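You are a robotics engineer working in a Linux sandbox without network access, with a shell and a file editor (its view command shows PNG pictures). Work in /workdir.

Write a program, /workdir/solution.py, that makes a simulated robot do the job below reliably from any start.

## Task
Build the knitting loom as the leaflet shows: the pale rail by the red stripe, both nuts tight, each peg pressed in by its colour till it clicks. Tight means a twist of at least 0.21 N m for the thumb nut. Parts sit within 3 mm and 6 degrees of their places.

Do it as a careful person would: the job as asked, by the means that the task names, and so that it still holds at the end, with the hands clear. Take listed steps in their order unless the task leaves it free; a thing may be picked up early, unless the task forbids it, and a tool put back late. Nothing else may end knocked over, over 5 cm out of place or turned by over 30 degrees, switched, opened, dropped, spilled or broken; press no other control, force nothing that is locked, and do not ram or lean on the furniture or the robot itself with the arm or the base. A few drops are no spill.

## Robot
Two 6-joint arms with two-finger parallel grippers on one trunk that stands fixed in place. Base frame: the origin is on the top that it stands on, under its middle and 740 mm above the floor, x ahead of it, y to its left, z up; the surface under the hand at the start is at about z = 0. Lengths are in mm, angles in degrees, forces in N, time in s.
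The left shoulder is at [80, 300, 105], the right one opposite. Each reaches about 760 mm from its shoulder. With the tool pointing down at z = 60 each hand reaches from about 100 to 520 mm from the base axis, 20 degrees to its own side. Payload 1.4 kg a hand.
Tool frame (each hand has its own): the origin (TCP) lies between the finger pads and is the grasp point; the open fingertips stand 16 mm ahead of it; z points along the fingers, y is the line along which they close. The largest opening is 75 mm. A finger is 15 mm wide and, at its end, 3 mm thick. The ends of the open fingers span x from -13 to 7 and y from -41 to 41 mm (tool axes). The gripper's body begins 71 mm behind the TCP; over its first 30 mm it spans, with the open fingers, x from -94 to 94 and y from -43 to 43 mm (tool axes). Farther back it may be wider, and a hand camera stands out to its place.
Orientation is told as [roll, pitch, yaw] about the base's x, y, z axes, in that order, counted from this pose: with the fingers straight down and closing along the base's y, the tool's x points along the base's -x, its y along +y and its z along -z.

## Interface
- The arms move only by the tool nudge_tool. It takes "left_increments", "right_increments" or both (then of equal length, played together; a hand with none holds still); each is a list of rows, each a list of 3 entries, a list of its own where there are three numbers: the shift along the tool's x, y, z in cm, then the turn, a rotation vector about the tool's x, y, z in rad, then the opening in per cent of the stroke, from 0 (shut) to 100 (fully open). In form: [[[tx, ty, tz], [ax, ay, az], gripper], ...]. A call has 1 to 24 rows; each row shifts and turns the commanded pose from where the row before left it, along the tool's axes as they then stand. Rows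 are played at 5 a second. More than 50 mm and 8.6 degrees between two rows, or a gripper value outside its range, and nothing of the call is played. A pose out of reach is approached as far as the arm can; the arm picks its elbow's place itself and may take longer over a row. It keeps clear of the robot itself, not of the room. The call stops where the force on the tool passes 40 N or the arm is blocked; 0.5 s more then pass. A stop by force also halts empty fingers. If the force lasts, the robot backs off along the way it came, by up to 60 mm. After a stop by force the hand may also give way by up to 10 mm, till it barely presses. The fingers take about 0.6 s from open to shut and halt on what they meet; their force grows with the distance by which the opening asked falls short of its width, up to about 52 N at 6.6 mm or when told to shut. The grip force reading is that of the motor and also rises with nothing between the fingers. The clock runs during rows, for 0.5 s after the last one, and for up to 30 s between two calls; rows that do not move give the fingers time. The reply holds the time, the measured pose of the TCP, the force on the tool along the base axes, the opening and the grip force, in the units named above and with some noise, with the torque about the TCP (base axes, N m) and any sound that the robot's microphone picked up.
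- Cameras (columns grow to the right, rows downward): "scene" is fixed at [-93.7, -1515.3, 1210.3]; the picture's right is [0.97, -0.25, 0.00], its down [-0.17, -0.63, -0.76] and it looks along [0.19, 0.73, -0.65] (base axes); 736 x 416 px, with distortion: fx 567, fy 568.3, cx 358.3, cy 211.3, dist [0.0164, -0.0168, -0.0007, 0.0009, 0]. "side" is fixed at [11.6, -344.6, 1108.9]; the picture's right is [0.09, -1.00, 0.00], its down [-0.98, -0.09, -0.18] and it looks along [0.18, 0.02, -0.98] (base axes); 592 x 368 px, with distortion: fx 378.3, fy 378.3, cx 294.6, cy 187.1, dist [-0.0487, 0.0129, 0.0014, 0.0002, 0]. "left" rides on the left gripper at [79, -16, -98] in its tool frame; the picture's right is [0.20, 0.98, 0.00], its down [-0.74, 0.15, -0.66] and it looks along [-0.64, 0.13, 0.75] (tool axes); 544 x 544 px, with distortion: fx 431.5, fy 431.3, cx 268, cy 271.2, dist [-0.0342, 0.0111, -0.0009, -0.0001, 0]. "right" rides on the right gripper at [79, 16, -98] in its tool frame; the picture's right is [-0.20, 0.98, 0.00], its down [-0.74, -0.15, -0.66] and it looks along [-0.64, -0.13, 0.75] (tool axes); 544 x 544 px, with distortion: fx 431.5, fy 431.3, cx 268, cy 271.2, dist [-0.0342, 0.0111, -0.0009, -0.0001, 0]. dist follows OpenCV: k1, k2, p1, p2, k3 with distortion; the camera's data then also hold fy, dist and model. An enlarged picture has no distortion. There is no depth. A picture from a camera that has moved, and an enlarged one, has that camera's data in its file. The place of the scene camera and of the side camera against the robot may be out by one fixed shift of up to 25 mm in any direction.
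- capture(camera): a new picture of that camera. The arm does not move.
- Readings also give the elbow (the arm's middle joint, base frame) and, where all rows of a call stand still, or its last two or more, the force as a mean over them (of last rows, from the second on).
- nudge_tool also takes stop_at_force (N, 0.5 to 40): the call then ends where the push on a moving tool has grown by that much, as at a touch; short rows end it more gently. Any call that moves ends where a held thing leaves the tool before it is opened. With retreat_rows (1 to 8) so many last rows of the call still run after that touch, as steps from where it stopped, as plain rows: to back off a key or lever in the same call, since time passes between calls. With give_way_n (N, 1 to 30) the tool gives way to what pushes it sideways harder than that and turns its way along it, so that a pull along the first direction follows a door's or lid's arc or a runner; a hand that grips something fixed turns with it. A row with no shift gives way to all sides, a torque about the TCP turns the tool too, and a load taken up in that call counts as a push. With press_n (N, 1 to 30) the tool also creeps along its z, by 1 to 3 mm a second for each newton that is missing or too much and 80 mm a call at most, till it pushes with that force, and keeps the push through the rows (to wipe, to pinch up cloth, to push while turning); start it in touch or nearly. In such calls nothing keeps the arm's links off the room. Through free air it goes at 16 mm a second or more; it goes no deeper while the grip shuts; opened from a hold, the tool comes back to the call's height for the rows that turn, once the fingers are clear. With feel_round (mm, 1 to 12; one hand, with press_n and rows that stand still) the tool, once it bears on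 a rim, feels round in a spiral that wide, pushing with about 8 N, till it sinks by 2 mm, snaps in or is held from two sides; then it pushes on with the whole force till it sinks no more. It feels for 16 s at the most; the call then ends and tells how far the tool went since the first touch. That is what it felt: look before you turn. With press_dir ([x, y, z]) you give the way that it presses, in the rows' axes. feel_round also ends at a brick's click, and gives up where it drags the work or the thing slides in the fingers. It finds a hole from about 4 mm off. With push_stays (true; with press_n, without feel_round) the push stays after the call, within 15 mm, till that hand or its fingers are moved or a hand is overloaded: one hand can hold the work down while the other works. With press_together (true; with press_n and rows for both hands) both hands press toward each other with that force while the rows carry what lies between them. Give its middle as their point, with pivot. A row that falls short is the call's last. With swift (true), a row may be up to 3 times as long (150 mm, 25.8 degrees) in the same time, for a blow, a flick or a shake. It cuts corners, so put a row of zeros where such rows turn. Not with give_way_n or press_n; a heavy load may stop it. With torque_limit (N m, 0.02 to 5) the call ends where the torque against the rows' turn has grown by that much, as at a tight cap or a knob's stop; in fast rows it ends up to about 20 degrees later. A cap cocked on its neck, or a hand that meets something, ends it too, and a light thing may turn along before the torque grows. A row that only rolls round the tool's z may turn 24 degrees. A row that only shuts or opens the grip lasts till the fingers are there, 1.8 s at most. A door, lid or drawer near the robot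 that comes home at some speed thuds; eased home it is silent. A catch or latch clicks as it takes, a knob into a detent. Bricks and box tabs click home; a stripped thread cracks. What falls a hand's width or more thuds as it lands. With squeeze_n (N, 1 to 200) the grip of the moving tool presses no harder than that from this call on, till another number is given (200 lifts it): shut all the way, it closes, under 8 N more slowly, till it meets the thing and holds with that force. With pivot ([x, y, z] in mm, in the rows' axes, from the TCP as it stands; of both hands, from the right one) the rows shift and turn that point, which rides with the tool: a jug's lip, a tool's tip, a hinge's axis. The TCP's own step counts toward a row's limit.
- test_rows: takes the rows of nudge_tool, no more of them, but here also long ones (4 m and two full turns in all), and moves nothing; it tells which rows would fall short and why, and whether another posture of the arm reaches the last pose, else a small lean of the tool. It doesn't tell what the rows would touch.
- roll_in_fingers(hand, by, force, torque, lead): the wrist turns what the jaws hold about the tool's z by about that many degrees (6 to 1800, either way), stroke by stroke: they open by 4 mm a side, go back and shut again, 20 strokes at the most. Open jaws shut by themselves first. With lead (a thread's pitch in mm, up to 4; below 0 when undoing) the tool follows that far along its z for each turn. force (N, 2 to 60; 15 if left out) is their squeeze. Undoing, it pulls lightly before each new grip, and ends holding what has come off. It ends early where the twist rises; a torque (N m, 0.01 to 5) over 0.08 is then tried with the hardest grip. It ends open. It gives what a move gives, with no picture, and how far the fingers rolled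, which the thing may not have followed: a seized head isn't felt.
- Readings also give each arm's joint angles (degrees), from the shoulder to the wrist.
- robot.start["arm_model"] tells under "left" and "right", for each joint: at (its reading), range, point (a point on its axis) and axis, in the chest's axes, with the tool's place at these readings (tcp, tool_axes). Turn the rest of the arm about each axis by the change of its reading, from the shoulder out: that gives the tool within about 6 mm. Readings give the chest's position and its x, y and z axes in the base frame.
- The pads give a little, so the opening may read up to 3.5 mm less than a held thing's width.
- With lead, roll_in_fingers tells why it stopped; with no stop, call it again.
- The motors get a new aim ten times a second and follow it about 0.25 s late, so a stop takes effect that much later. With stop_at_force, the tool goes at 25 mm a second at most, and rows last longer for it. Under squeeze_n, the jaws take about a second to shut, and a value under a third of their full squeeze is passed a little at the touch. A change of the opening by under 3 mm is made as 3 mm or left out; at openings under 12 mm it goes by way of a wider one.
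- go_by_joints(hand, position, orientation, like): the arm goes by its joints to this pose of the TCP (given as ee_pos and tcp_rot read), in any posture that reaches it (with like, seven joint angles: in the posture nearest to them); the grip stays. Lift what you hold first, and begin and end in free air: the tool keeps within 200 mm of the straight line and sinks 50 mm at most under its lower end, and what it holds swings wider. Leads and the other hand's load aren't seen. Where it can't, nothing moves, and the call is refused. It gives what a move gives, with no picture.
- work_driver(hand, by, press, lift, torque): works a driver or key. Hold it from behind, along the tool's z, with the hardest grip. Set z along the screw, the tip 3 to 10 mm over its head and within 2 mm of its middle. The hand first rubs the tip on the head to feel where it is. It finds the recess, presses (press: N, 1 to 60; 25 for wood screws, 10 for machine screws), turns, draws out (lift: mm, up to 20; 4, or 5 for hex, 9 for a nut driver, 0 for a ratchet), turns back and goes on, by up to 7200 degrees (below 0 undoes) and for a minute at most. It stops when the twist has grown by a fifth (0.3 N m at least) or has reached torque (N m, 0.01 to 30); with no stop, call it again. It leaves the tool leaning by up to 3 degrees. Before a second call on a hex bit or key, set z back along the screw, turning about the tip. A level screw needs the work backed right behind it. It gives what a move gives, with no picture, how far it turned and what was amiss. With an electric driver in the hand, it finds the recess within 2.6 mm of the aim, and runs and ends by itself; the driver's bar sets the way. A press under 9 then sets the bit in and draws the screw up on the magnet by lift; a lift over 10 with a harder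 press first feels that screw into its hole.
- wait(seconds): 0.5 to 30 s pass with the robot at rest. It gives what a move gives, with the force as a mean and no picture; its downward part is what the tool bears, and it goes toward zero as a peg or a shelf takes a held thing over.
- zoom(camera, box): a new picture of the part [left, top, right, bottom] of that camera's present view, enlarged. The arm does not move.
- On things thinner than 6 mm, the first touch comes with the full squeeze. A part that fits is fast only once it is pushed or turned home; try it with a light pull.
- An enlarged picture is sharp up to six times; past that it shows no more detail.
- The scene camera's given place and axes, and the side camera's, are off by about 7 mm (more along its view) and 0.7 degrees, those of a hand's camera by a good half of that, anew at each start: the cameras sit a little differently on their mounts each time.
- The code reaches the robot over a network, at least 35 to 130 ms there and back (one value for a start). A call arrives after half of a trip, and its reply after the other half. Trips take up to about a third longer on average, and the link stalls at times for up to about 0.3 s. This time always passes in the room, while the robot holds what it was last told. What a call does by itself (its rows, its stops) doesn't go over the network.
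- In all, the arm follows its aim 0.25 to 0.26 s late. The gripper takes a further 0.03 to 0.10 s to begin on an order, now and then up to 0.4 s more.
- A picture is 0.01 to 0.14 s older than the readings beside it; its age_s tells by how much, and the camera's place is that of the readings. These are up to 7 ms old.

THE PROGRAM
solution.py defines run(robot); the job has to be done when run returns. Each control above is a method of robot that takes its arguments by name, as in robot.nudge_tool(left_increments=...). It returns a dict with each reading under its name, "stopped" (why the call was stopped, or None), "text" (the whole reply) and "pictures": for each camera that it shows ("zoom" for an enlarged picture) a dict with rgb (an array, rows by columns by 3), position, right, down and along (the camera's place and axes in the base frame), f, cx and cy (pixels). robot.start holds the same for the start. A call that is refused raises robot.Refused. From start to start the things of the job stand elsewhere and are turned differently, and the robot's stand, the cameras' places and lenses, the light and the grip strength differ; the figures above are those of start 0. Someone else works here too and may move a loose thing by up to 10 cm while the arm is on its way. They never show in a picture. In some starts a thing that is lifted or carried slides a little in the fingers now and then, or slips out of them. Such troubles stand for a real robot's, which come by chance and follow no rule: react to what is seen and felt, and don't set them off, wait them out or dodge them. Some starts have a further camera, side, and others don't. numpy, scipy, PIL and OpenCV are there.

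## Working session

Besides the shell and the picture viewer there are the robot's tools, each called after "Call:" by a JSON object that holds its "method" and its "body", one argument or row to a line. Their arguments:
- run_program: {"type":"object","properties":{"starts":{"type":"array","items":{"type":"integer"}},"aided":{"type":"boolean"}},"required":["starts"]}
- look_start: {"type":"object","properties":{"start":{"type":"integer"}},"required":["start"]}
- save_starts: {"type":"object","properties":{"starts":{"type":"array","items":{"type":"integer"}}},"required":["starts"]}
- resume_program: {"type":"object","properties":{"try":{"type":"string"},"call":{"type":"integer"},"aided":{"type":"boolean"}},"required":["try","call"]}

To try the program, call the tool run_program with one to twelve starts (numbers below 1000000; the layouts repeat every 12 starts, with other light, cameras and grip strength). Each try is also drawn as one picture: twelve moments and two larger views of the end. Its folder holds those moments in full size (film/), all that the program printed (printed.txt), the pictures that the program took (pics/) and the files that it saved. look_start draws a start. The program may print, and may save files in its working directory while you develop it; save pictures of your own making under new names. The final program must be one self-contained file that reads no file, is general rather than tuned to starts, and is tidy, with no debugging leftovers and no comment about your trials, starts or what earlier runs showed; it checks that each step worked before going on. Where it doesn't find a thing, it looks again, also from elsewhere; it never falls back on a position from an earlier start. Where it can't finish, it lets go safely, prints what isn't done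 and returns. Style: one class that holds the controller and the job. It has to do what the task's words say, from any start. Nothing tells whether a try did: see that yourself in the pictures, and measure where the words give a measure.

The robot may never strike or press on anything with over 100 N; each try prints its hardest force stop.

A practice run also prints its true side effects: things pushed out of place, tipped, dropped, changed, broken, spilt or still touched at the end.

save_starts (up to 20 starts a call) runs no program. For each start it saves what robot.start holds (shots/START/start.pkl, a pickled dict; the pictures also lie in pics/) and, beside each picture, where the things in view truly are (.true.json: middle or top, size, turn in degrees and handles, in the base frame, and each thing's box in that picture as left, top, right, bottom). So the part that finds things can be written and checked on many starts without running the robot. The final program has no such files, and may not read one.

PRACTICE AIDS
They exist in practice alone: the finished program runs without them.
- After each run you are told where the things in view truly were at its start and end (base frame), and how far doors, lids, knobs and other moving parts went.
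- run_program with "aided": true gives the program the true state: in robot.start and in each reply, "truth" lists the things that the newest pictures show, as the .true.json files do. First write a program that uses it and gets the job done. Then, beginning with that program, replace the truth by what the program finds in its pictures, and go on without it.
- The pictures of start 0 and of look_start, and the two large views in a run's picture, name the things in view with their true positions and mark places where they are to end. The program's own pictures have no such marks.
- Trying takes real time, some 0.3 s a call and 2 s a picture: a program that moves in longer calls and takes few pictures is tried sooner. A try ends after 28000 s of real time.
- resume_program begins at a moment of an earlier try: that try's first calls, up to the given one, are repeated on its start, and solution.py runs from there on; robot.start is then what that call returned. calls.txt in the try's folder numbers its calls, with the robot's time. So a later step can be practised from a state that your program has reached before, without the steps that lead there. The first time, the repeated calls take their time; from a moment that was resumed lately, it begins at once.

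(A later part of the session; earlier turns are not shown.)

View /workdir/v/a.png

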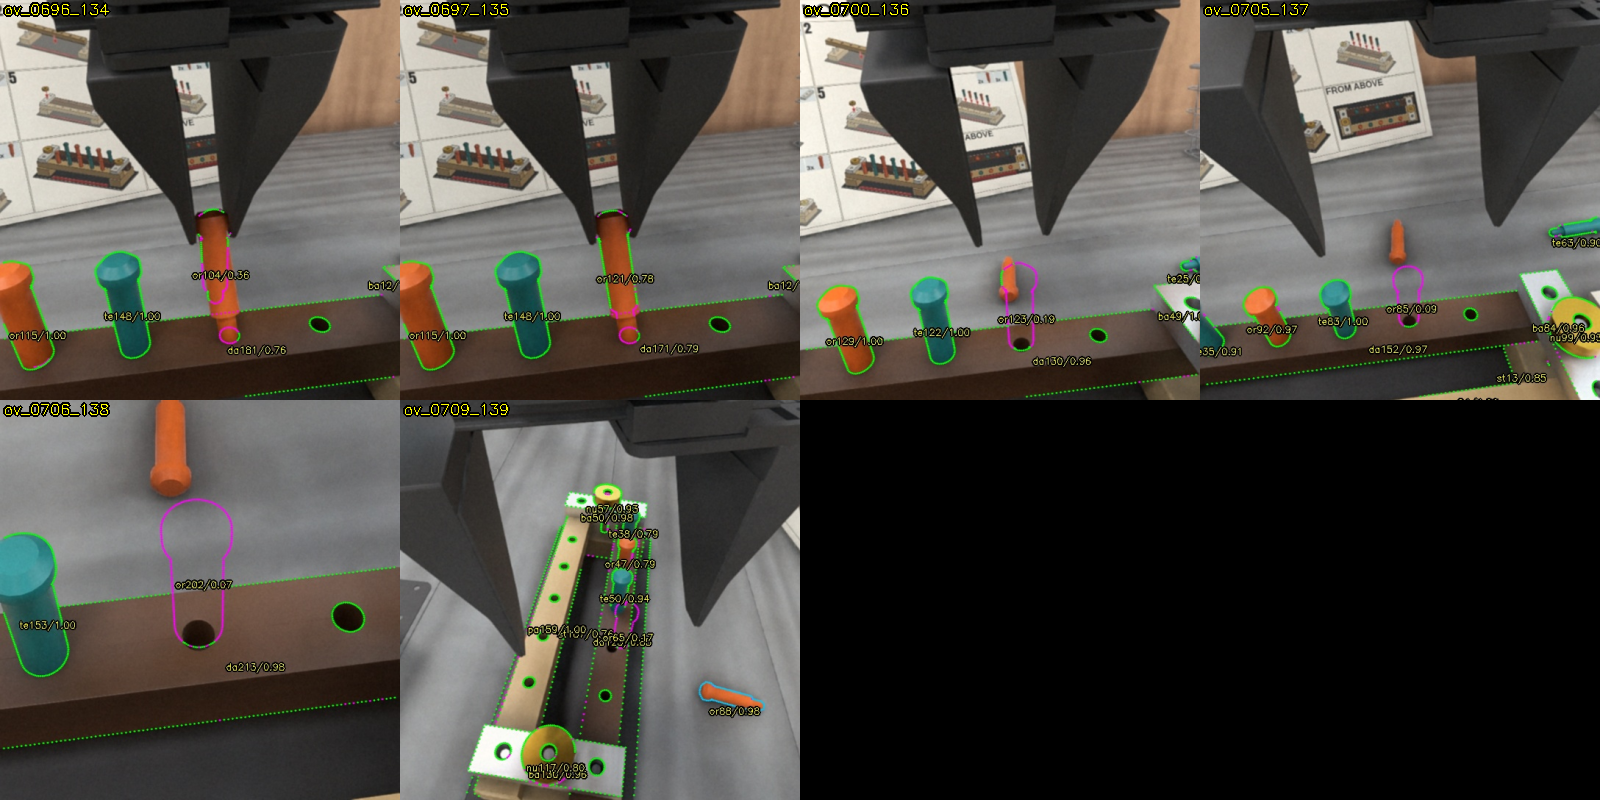

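```bash
cd /workdir && wc -l src/* && cat src/a_geo.py
```

```text
  500 src/a_geo.py
  404 src/b_vis.py
  221 src/c_est.py
  207 src/d_mov.py
  146 src/e_plan.py
  376 src/f_job.py
 1854 total
"""Builds the knitting loom with the right arm, guided by that hand's camera.

Lengths are in mm, joint angles in degrees and poses are 4 x 4 matrices. The world frame has the
table top at z = 0 and keeps the arm's foot where the arm model puts it.
"""
from contextlib import suppress
from functools import cache
from itertools import combinations, permutations, product
from types import SimpleNamespace as Record

import cv2
import numpy as np
from scipy.spatial import ConvexHull
from scipy.spatial.transform import Rotation

norm = np.linalg.norm
EX, EY, EZ = np.eye(3)
DOWN = np.diag([-1.0, 1.0, -1.0])


# ---------------------------------------------------------------- poses

def turn(vector):
    """The rotation matrix of a rotation vector in radians."""
    return cv2.Rodrigues(np.asarray(vector, float))[0]


def turn_about(axis, degrees):
    return turn(np.radians(degrees) * axis)


def turn_vector(matrix):
    return Rotation.from_matrix(matrix).as_rotvec()


def pose(rotation=np.eye(3), at=(0, 0, 0)):
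    result = np.eye(4)
    result[:3, :3], result[:3, 3] = rotation, at
    return result


def frame_of(axes, at):
    return pose(Rotation.from_matrix(np.array(axes).T).as_matrix(), at)


def inverse(frame):
    return pose(frame[:3, :3].T, -frame[:3, :3].T @ frame[:3, 3])


def place(frame, points):
    return np.asarray(points, float) @ frame[:3, :3].T + frame[:3, 3]


def shifted(frame, by):
    return pose(frame[:3, :3], frame[:3, 3] + by)


def twisted(frame, twist):
    """The frame shifted by twist[:3] and turned about its own origin by twist[3:]."""
    return pose(turn(twist[3:]) @ frame[:3, :3], frame[:3, 3] + twist[:3])


def twist_between(start, end):
    return np.r_[end[:3, 3] - start[:3, 3], turn_vector(end[:3, :3] @ start[:3, :3].T)]


def level(at, heading):
    """An upright frame with its x axis at this heading in degrees."""
    return pose(turn_about(EZ, heading), at)


def facing(heading, lean=0):
    """The hand's axes when its camera looks along this heading and its fingers lean that way."""
    return turn_about(EZ, heading) @ turn_about(EY, -lean) @ DOWN


def heading_of(vector):
    return np.degrees(np.arctan2(vector[1], vector[0]))


def wrapped(angle, period=360):
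    return (angle + period / 2) % period - period / 2


def unit(vector):
    return vector / norm(vector, axis=-1, keepdims=True)


def spread(across, up, tilt, spin):
    """How unsure a pose is: each column is a twist of one standard deviation."""
    return np.diag([across, across, up, *np.radians([tilt, tilt, spin])])


def both(rotation):
    """A rotation applied to the two halves of a twist."""
    return np.kron(np.eye(2), rotation)


def lever(offset):
    """Carries a twist over to a point at this offset."""
    result = np.eye(6)
    result[:3, 3:] = np.cross(offset, np.eye(3))
    return result


# ---------------------------------------------------------------- the arm

JOINTS, STROKE = [0, 1, 3, 4, 5, 6], 75
STICTION = np.array([0.3, -0.3, 0.3, -0.45, 0.5, 0.6])  # degrees, signed so that a wiggle barely moves the tool
DRAG = np.array([0.15, 0.2, 0.22, 0.55, 0.35, 0.8])  # degrees by which a moving joint trails its command
WIGGLE = (2.5, -2.2, 1.9, -1.6, 1.35, -1.1, 0.8, -0.5, 0)
MASSES = (1.2, 1.0, 0.45, 0.4, 0.6)  # kg, from the upper arm to the gripper
NEAR, FAR, TUCKED = (-15, 107, 85, 90, 0), (-5, 84, 83, 90, 0), (-28, 120, 85, 90)
HOME, AFIELD = np.array([-75.0, *NEAR]), (5, 95, 80, 90, 0)
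# Postures that together show all of the table within reach, and each joint at work.
VIEWS = np.array([(-12, -5, 106, 78, 90, 38), (24, -28, 121, 63, 90, 0), (9, 1, 101, 84, 66, -17),
                  (50, 1, 101, 84, 115, 16), (44, -5, 106, 78, 90, -72),
                  *[(bearing, *TUCKED, -108) for bearing in (45, 0, -50)], (-75, *NEAR),
                  *[(bearing, *FAR) for bearing in (-80, -55, -28, 0, 28, 53, 77)],
                  *[(bearing, *NEAR) for bearing in (77, 47, 15, -15, -45)],
                  *[(bearing, *TUCKED, 108) for bearing in (-45, 0, 50)]], float)


def arm_of(start):
    model = start["arm_model"]["right"]
    chest = pose(np.array(start["chest axes"]).T, start["chest position"])
    return Record(at=np.array(model["at"])[JOINTS], limits=np.array(model["range"])[JOINTS].T,
                  points=place(chest, model["point"])[JOINTS],
                  axes=unit(np.array(model["axis"])[JOINTS]) @ chest[:3, :3].T,
                  tool=chest @ frame_of(model["tool_axes"], model["tcp"]))


def tool_of(reply):
    return pose(Rotation.from_euler("xyz", reply["right_tcp_rot"], degrees=True).as_matrix() @ DOWN,
                reply["right_ee_pos"])


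def posture(arm, joints):
    """The tool's pose, its twist for a degree of each joint, and the places and axes of the joints."""
    moved, points, axes = np.eye(4), np.zeros((6, 3)), np.zeros((6, 3))
    for number, (point, axis, angle) in enumerate(zip(arm.points, arm.axes, joints - arm.at)):
        points[number], axes[number], rotation = place(moved, point), moved[:3, :3] @ axis, turn_about(axis, angle)
        moved = moved @ pose(rotation, point - rotation @ point)
    tool = moved @ arm.tool
    return Record(tool=tool, points=points, axes=axes,
                  rates=np.radians(np.c_[np.cross(axes, tool[:3, 3] - points), axes].T))


def weight_on_joints(state):
    """The torque of the arm's own weight about each joint, in N m."""
    middles = [*(state.points[1:4] + state.points[2:5]) / 2, state.points[5], place(state.tool, (-44, 0, -90))]
    return np.array([sum(np.cross(middles[link] - state.points[joint], -0.0098 * MASSES[link] * EZ)
                         for link in range(max(joint - 1, 0), 5)) @ state.axes[joint] for joint in range(6)])


def joints_at(arm, tool, near=None):
    """The joint angles for a tool pose, whatever their limits, or None where the arm is too short."""
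    joints = np.array([heading_of(tool[:3, 3] - arm.points[0]), 20, 85, 65, 90, 0]) if near is None else near
    scale = np.repeat([1, 200], 3)
    for _ in range(25):
        state = posture(arm, joints)
        miss, rates = scale * twist_between(state.tool, tool), scale[:, None] * state.rates
        if norm(miss) < 0.01:
            return joints
        step = np.linalg.solve(rates.T @ rates + 0.005 * np.eye(6), rates.T @ miss)
        joints = joints + step * min(1, 35 / abs(step).max())
    return None


# ---------------------------------------------------------------- the kit and the hand

PLATE_TOP, BLOCK_TOP, PIN_TOP, STUD_TOP = 8, 34, 64, 82
PIN_X, PIN_Y, RAIL_LENGTH = 130, 28, 300
PEG_LENGTH, PEG_SPIGOT, PEG_HEAD = 56, 12, 51
PEG_PLACES = (-80, -40, 0, 40, 80)
PEGS, RAILS, SLABS = ("orange", "teal"), ("pale", "dark"), ("pale", "dark", "bar", "holder")
SUPPORTS, FLOORS = ("stand", "holder", *RAILS), (0, 8, 18, 34, 56)  # what a part may fall on, and how high that is
HEIGHT = {"pale": 22, "dark": 22, "bar": 14, "nut": 15, "holder": 18}
WIDTH = {"pale": 26, "dark": 26, "bar": 26, "nut": 29.5, "holder": 90}
HOLES = {"pale": [(x, 0) for x in (-PIN_X, *PEG_PLACES, PIN_X)],
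         "dark": [(x, 0) for x in (-PIN_X, *PEG_PLACES, PIN_X)],
         "bar": [(-PIN_Y, 0), (0, 0), (PIN_Y, 0)],
         "nut": [(0, 0)],
         "holder": list(product((-84, -42, 0, 42, 84), (-22.5, 22.5)))}
HOLE_PITCH = {"pale": 40, "dark": 40, "bar": PIN_Y, "holder": 42}
COUNT = {"stand": 1, "holder": 1, "pale": 1, "dark": 1, "bar": 2, "nut": 2, "orange": 5, "teal": 5}


def solid(points, stuff, traced=True):
    """A convex piece of a thing; the outline of a traced one is looked for in pictures."""
    points = np.array(list(points), float)
    middle = (points.min(0) + points.max(0)) / 2
    planes = np.unique(ConvexHull(points).equations.round(6), axis=0)
    return Record(points=points, planes=planes, stuff=stuff, traced=traced, middle=middle,
                  half=np.ptp(points, axis=0) / 2, radius=norm(points - middle, axis=1).max())


def box(xs, ys, zs, stuff, traced=True, rounding=0.0):
    corners = np.array(list(product(xs, ys, zs)), float)
    if rounding:
        corners -= rounding * np.sign(corners - corners.mean(0))
        ball = unit(np.array([d for d in product((-2.0, -1, 0, 1, 2), repeat=3) if any(d)]))
        corners = (corners[:, None] + rounding * ball).reshape(-1, 3)
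        corners = corners[ConvexHull(corners).vertices]
    return solid(corners, stuff, traced)


def lathe(profile, stuff, x=0.0, y=0.0, sides=32, traced=True):
    """A turned piece round an upright axis, from pairs of height and radius."""
    angles = np.linspace(0, 2 * np.pi, sides, endpoint=False)
    return solid([(x + r * np.cos(a), y + r * np.sin(a), z) for z, r in profile for a in angles], stuff, traced)


def drilled(kind, length, stuff, bore):
    """A slab with holes. Of a grey or white one, only the top stands out against the table."""
    xs, ys, top = (-length / 2, length / 2), (-WIDTH[kind] / 2, WIDTH[kind] / 2), HEIGHT[kind]
    mouths = [(x, y, top) for x, y in HOLES[kind]]
    if kind in RAILS:
        pieces, mouths = [box(xs, ys, (0, top), stuff)], mouths + [(x, 0, -0.02) for x in (-PIN_X, PIN_X)]
    else:
        pieces = [box(xs, ys, (0, top - 0.1), "flank", traced=False), box(xs, ys, (top - 0.1, top), stuff)]
    lining = "bore" if stuff == "steel" else "hole"
    return pieces + [lathe([(z, bore), (z + 0.02, bore)], lining, x, y) for x, y, z in mouths]


def stand_shape():
    pieces = [box((-160, 160), (-60, 60), (0, PLATE_TOP), "black", rounding=2.6),
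              box((-100, 100), (-56.1, -44), (PLATE_TOP, PLATE_TOP + 0.3), "red")]
    for x in (-PIN_X, PIN_X):
        pieces.append(box((x - 20, x + 20), (-48, 48), (PLATE_TOP, BLOCK_TOP), "pale", rounding=1.6))
        for y, top, tip in ((-PIN_Y, PIN_TOP, 2.8), (0, STUD_TOP, 3.5), (PIN_Y, PIN_TOP, 2.8)):
            pieces.append(lathe([(BLOCK_TOP, 3.9), (top - 2, 3.9), (top, tip)], "steel", x, y))
    return pieces


def peg_shape(colour):
    return [lathe([(0, 2.8), (2, 3.97), (PEG_SPIGOT, 3.97)], colour), lathe([(11.8, 6.17), (45.6, 6.17)], colour),
            lathe([(45.6, 6.17), (49, 7.94), (52.9, 7.94), (PEG_LENGTH, 4.8)], colour)]


def hand_shape(opening):
    """The fingers and their slides in the tool frame."""
    tip = [(6.5, 16, 0, 1.9), (-5, 16, 0, 1.9), (7, -14, 0, 7.5), (-30, -14, 0, 7.5)]
    root = tip[2:] + [(7, -54, 2, 24), (7, -66, 2, 24), (-90, -52, 4, 24), (-90, -66, 4, 24)]
    pieces = [solid([(x, side * (opening / 2 + y), z) for x, z, *ys in outline for y in ys], "finger", outline is tip)
              for side in (-1, 1) for outline in (tip, root)]
    half = max(43, opening / 2 + 23)
    return pieces + [box((-94, 8), (-half, half), (-88, -61), "finger", traced=False)]


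SHAPES = {"stand": stand_shape(),
          "holder": drilled("holder", 210, "white", 4.5),
          "pale": drilled("pale", RAIL_LENGTH, "pale", 4.22),
          "dark": drilled("dark", RAIL_LENGTH, "dark", 4.22),
          "bar": drilled("bar", 88, "steel", 4.55),
          "nut": [lathe([(4.5, 14.57), (15, 14.57)], "brass"), lathe([(0, 8), (4.5, 8)], "brass", traced=False),
                  *[lathe([(z, 4.35), (z + 0.02, 4.35)], "bore") for z in (15, -0.02)]],
          "orange": peg_shape("orange"),
          "teal": peg_shape("teal")}


def thing(kind, frame, shape=None):
    return Record(kind=kind, pose=frame, shape=SHAPES[kind] if shape is None else shape,
                  seen=None, missed=0, fast=False, tried=[])


def lying_peg(middle, heading, floor=0.0):
    """The pose of a peg that rests on its head and shoulder, with the head toward this heading."""
    rotation = turn_about(EZ, heading) @ turn_about(EY, 87)
    return pose(rotation, np.r_[middle[:2], floor + 6.85] - rotation[:, 2] * PEG_LENGTH / 2)


def peg_along(middle, axis):
    return pose(turn_about(EZ, heading_of(axis)) @ turn(np.arccos(axis[2]) * EY), middle - axis * PEG_LENGTH / 2)


def middle_of(item):
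    return place(item.pose, EZ * (PEG_LENGTH if item.kind in PEGS else HEIGHT.get(item.kind, 0)) / 2)


def distance(one, other):
    return norm(middle_of(one) - middle_of(other))


def lies(item):
    return item.kind in PEGS and item.pose[2, 2] < 0.9


def roll_of(frame):
    """Whether a thing is upright, on its side or upside down: 0, 90 or 180 degrees."""
    return 90 * round(np.degrees(np.arccos(np.clip(frame[2, 2], -1, 1))) / 90)


def tipped(item):
    return item.kind not in PEGS and roll_of(item.pose) > 0


def rolled(kind, middle, heading, roll, floor=0.0):
    """The pose of a slab or nut that rests on a floor, rolled about its x axis by some right angles."""
    rotation = turn_about(EZ, heading) @ turn_about(EX, roll)
    rise = (WIDTH if roll % 180 else HEIGHT)[kind] / 2
    return pose(rotation, np.r_[middle[:2], floor + rise] - rotation[:, 2] * HEIGHT[kind] / 2)


def resting(kind, frame, floor=0.0):
    """The nearest pose in which the thing lies on a floor of this height."""
    middle, roll = middle_of(thing(kind, frame)), roll_of(frame)
    if kind in PEGS:
        return lying_peg(middle, heading_of(frame[:3, 2]), floor)
    if kind == "stand":
        return level((*middle[:2], floor), heading_of(frame[:3, 0]))
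    return rolled(kind, middle, heading_of(frame[:3, 2]) + 90 if roll == 90 else heading_of(frame[:3, 0]), roll, floor)


def twins_of(item):
    """The poses that are easily mistaken for a thing's own: end for end, a hole further along, or rolled over."""
    middle, twins = middle_of(item), []
    if lies(item):
        twins.append(level(middle, 180) @ shifted(item.pose, -middle))
    if item.kind in SLABS:
        twins += [item.pose @ pose(at=way * HOLE_PITCH[item.kind] * EX) for way in (-1, 1)]
    if item.kind in ("nut", *RAILS):
        floor = (item.pose - resting(item.kind, item.pose))[2, 3]
        twins += [rolled(item.kind, middle, heading_of(item.pose[:3, 0]), roll_of(item.pose) + more, floor)
                  for more in (90, 180, 270)]
    return twins


def first_hits(eye, rays, things):
    """For each ray: the depth and the stuff of the first piece that it meets, and that thing's number."""
    depth, owner = np.full(len(rays), np.inf), np.full(len(rays), -1)
    stuff = np.full(len(rays), "table", object)
    for number, item in enumerate(things):
        start, ways = place(inverse(item.pose), eye), rays @ item.pose[:3, :3]
        directions = unit(ways)
        for piece in item.shape:
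            offset = piece.middle - start
            near = np.flatnonzero(offset @ offset - (directions @ offset) ** 2 < piece.radius ** 2)
            if not len(near):
                continue
            rate = ways[near] @ piece.planes[:, :3].T + 1e-12
            reach = -(piece.planes[:, :3] @ start + piece.planes[:, 3]) / rate
            enter = np.where(rate < 0, reach, 0).max(1)
            hit = (enter < np.where(rate > 0, reach, np.inf).min(1)) & (enter < depth[near])
            depth[near[hit]], stuff[near[hit]], owner[near[hit]] = enter[hit], piece.stuff, number
    return depth, stuff, owner


def bears(supports, item, floor):
    """Whether there is a floor of this height under a thing's middle, or under the lower end of a leaning peg."""
    along = item.pose[:3, 2 if item.kind in PEGS else 0]
    shifts = (-16, 0, 16) if abs(along[2]) < 0.1 else np.array([18, 26, 34]) * -np.sign(along[2])
    spots = [np.r_[(middle_of(item) + shift * along)[:2], 200] for shift in shifts]
    return not floor or abs(max(200 - first_hits(spot, -EZ[None], supports)[0][0] for spot in spots) - floor) < 1


def fixtures_of(start):
    """The robot's own parts that stand on the table: its mast, both feet and the resting left hand."""
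    feet = [start["arm_model"][side]["point"][0][:2] for side in ("left", "right")]
    x, y, z = start["left_ee_pos"]
    pieces = [lathe([(0, 48), (30, 48)], "robot"), lathe([(0, 36), (400, 36)], "robot"),
              lathe([(z - 20, 45), (z + 60, 115), (z + 280, 115)], "robot", x, y)]
    for x, y in feet:
        pieces += [lathe([(0, 55), (145, 55)], "robot", x, y), box((x - 37, x + 37), (y - 100, y + 100), (0, 8), "robot")]
    return thing("robot", np.eye(4), pieces)


def skin_of(shape, spacing):
    """Points along all edges of a shape's pieces, at about this spacing."""
    points = []
    for piece in shape:
        for a, b in {tuple(sorted(pair)) for face in ConvexHull(piece.points).simplices for pair in combinations(face, 2)}:
            points.append(np.linspace(piece.points[a], piece.points[b], 2 + int(norm(piece.points[a] - piece.points[b]) / spacing)))
    points = np.vstack(points)
    return points[np.unique(np.rint(points / (0.6 * spacing)), axis=0, return_index=True)[1]]


@cache
def hand_skin(opening):
    """Points on the fingers, the gripper's body and its camera, in the tool frame."""
    fingers = hand_shape(opening)
    body = [box((70, 105), (-8, 42), (-135, -88), "robot"), box((0, 70), (-20, 30), (-135, -100), "robot"),
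            lathe([(-200, 35), (-88, 35)], "robot", -44, sides=12)]
    return np.vstack([skin_of(fingers[0:4:2], 3), skin_of([fingers[1], *fingers[3:], *body], 10)])


@cache
def thing_skin(kind):
    return skin_of(SHAPES[kind], 6)


def clearance(points, things, enough=30.0):
    """The least gap between these points and the things, counted up to enough."""
    for item in things:
        local = place(inverse(item.pose), points)
        for piece in item.shape:
            if piece.stuff not in ("hole", "bore"):
                near = local[(abs(local - piece.middle) < piece.half + max(enough, 0)).all(1)]
                if len(near):
                    enough = min(enough, (near @ piece.planes[:, :3].T + piece.planes[:, 3]).max(1).min())
    return enough


def overlap(one, other):
    return distance(one, other) < 9 or clearance(place(one.pose, thing_skin(one.kind)), [other], 0) < -4.5


# ---------------------------------------------------------------- the grips and the steps

GRIP_DEPTH = 9.5  # how far ahead of the TCP the fingertips hold a part
LEANS = (0, 15, -15, 28, -28, 42, -42)
PRESS_LEAN = 8  # degrees; leaning so, the soft wrist doesn't dodge sideways under a push
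PRESS_LIMIT = 31  # N
NUT_GRIP, NUT_OPENING, PITCH = 12, 42, 1.25
TIGHT = 0.32  # N m, half as much again as the job asks for


def grips_at(spot, width, headings, leans=LEANS, direct=(), cost=0.0, twists=((0, 0),)):
    """Grips on one spot of a part; with a direct lean, it can be built in without being put down first.

    The fingers may be skew, so that they turn the part as they shut, or canted to one side.
    """
    return [Record(spot=np.array(spot), width=width, opening=STROKE, heading=heading, lean=lean, skew=skew, cant=cant,
                   direct=lean in direct, cost=cost + abs(lean - leans[0]) / 30 + abs(skew) / 6 + abs(cant) / 3)
            for heading, lean, (skew, cant) in product(headings, leans, twists)]


def grips_for(item):
    """The ways to take a part. A tipped nut is taken so that the hand can then lean far the other way."""
    roll, around = roll_of(item.pose), range(0, 360, 20)
    if lies(item):
        twists = (0, 0), (18, 0), (-18, 0), (0, 12), (0, -12)
        yield from grips_at(EZ * PEG_HEAD, 16, [0], direct=LEANS[::2], twists=twists)
        yield from grips_at(EZ * PEG_HEAD, 16, [180], twists=twists)
        for along in (34, 20):
            yield from grips_at(EZ * along, 12.5, (0, 180), twists=twists)
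        for aside, heading in ((0, 90), (0, 270), (3.5, 90), (-3.5, 270)):
            yield from grips_at((0, aside, PEG_LENGTH / 2), PEG_LENGTH, [heading], cost=1 + abs(aside) / 3)
    elif item.kind in PEGS:
        yield from grips_at(EZ * PEG_HEAD, 16, around, [PRESS_LEAN + lean for lean in LEANS], [PRESS_LEAN])
    elif item.kind in SLABS:
        high, width = EZ * HEIGHT[item.kind] / 2 + 7 * item.pose[2, :3], (HEIGHT if roll == 90 else WIDTH)[item.kind]
        for along in (0, -15, 15):
            if not roll:
                yield from grips_at((along, 0, 9.5), width, (0, 180), direct=[0], cost=abs(along) / 15)
            yield from grips_at(high + along * EX, width, (0, 180), cost=abs(along) / 15)
    elif not roll:
        yield from grips_at(EZ * NUT_GRIP, WIDTH["nut"], around, direct=[0])
    elif roll == 90:
        for way in (1, -1):
            yield from grips_at(EZ * 10, WIDTH["nut"], [90 * way], (28 * way, 15 * way, 0))
    else:
        yield from grips_at(EZ * 7, WIDTH["nut"], around, (-35, 42))


def hand_on(item, grip, back=0):
    """The hand's pose for a grip, drawn back along its fingers."""
    round_part = item.kind not in SLABS and roll_of(item.pose) != 90
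    heading = heading_of(item.pose[:3, 2]) if lies(item) else 0 if round_part else heading_of(item.pose[:3, 0])
    axes = facing(heading + grip.heading + grip.skew, grip.lean) @ turn_about(EX, grip.cant)
    rise = abs(grip.lean) / 25 + abs(grip.cant) / 6
    return pose(axes, place(item.pose, grip.spot) + EZ * rise - axes[:, 2] * (GRIP_DEPTH + back))


def alike(one, other):
    """Whether two grips would probably fail for the same reason."""
    return (abs(one.lean - other.lean) < 20 and abs(wrapped(one.heading - other.heading)) < 50
            and norm(np.subtract(one.spot, other.spot)) < 5)


def leaflet():
    """The steps in their order: which part goes where on what, and how far above that it first meets it."""
    def step(name, kind, on, seat, height, entry, headings=range(0, 360, 20)):
        return Record(name=name, kind=kind, on=on, seat=seat, height=height, entry=entry, headings=headings)

    rail_top = BLOCK_TOP + HEIGHT["pale"]
    bar_top, ends = rail_top + HEIGHT["bar"], (("left", -PIN_X), ("right", PIN_X))
    for rail, y in zip(RAILS, (-PIN_Y, PIN_Y)):
        yield step(f"{rail} rail", rail, "stand", (0, y), BLOCK_TOP, PIN_TOP - BLOCK_TOP, (0, 180))
    for end, x in ends:
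        yield step(f"{end} clamp bar", "bar", "stand", (x, 0), rail_top, STUD_TOP - rail_top, (90, 270))
    for end, x in ends:
        yield step(f"{end} thumb nut", "nut", "stand", (x, 0), bar_top, STUD_TOP - bar_top)
    for rail, colours in (("dark", ("teal", "orange")), ("pale", ("orange", "teal"))):
        for number, x in enumerate(PEG_PLACES):
            yield step(f"peg {number + 1} of the {rail} rail", colours[number % 2], rail, (x, 0),
                       HEIGHT[rail] - PEG_SPIGOT, PEG_SPIGOT)


def goal_of(step, parent, heading):
    """Where a step's part is to sit on its parent, turned to this heading."""
    return Record(parent=parent, local=level((*step.seat, step.height), heading))


def finished_loom(stand):
    """The parts as they will sit on the stand in the end."""
    parts = {"stand": stand}
    for step in leaflet():
        parts[step.kind] = thing(step.kind, parts[step.on].pose @ goal_of(step, stand, step.headings[0]).local)
        yield parts[step.kind]
```

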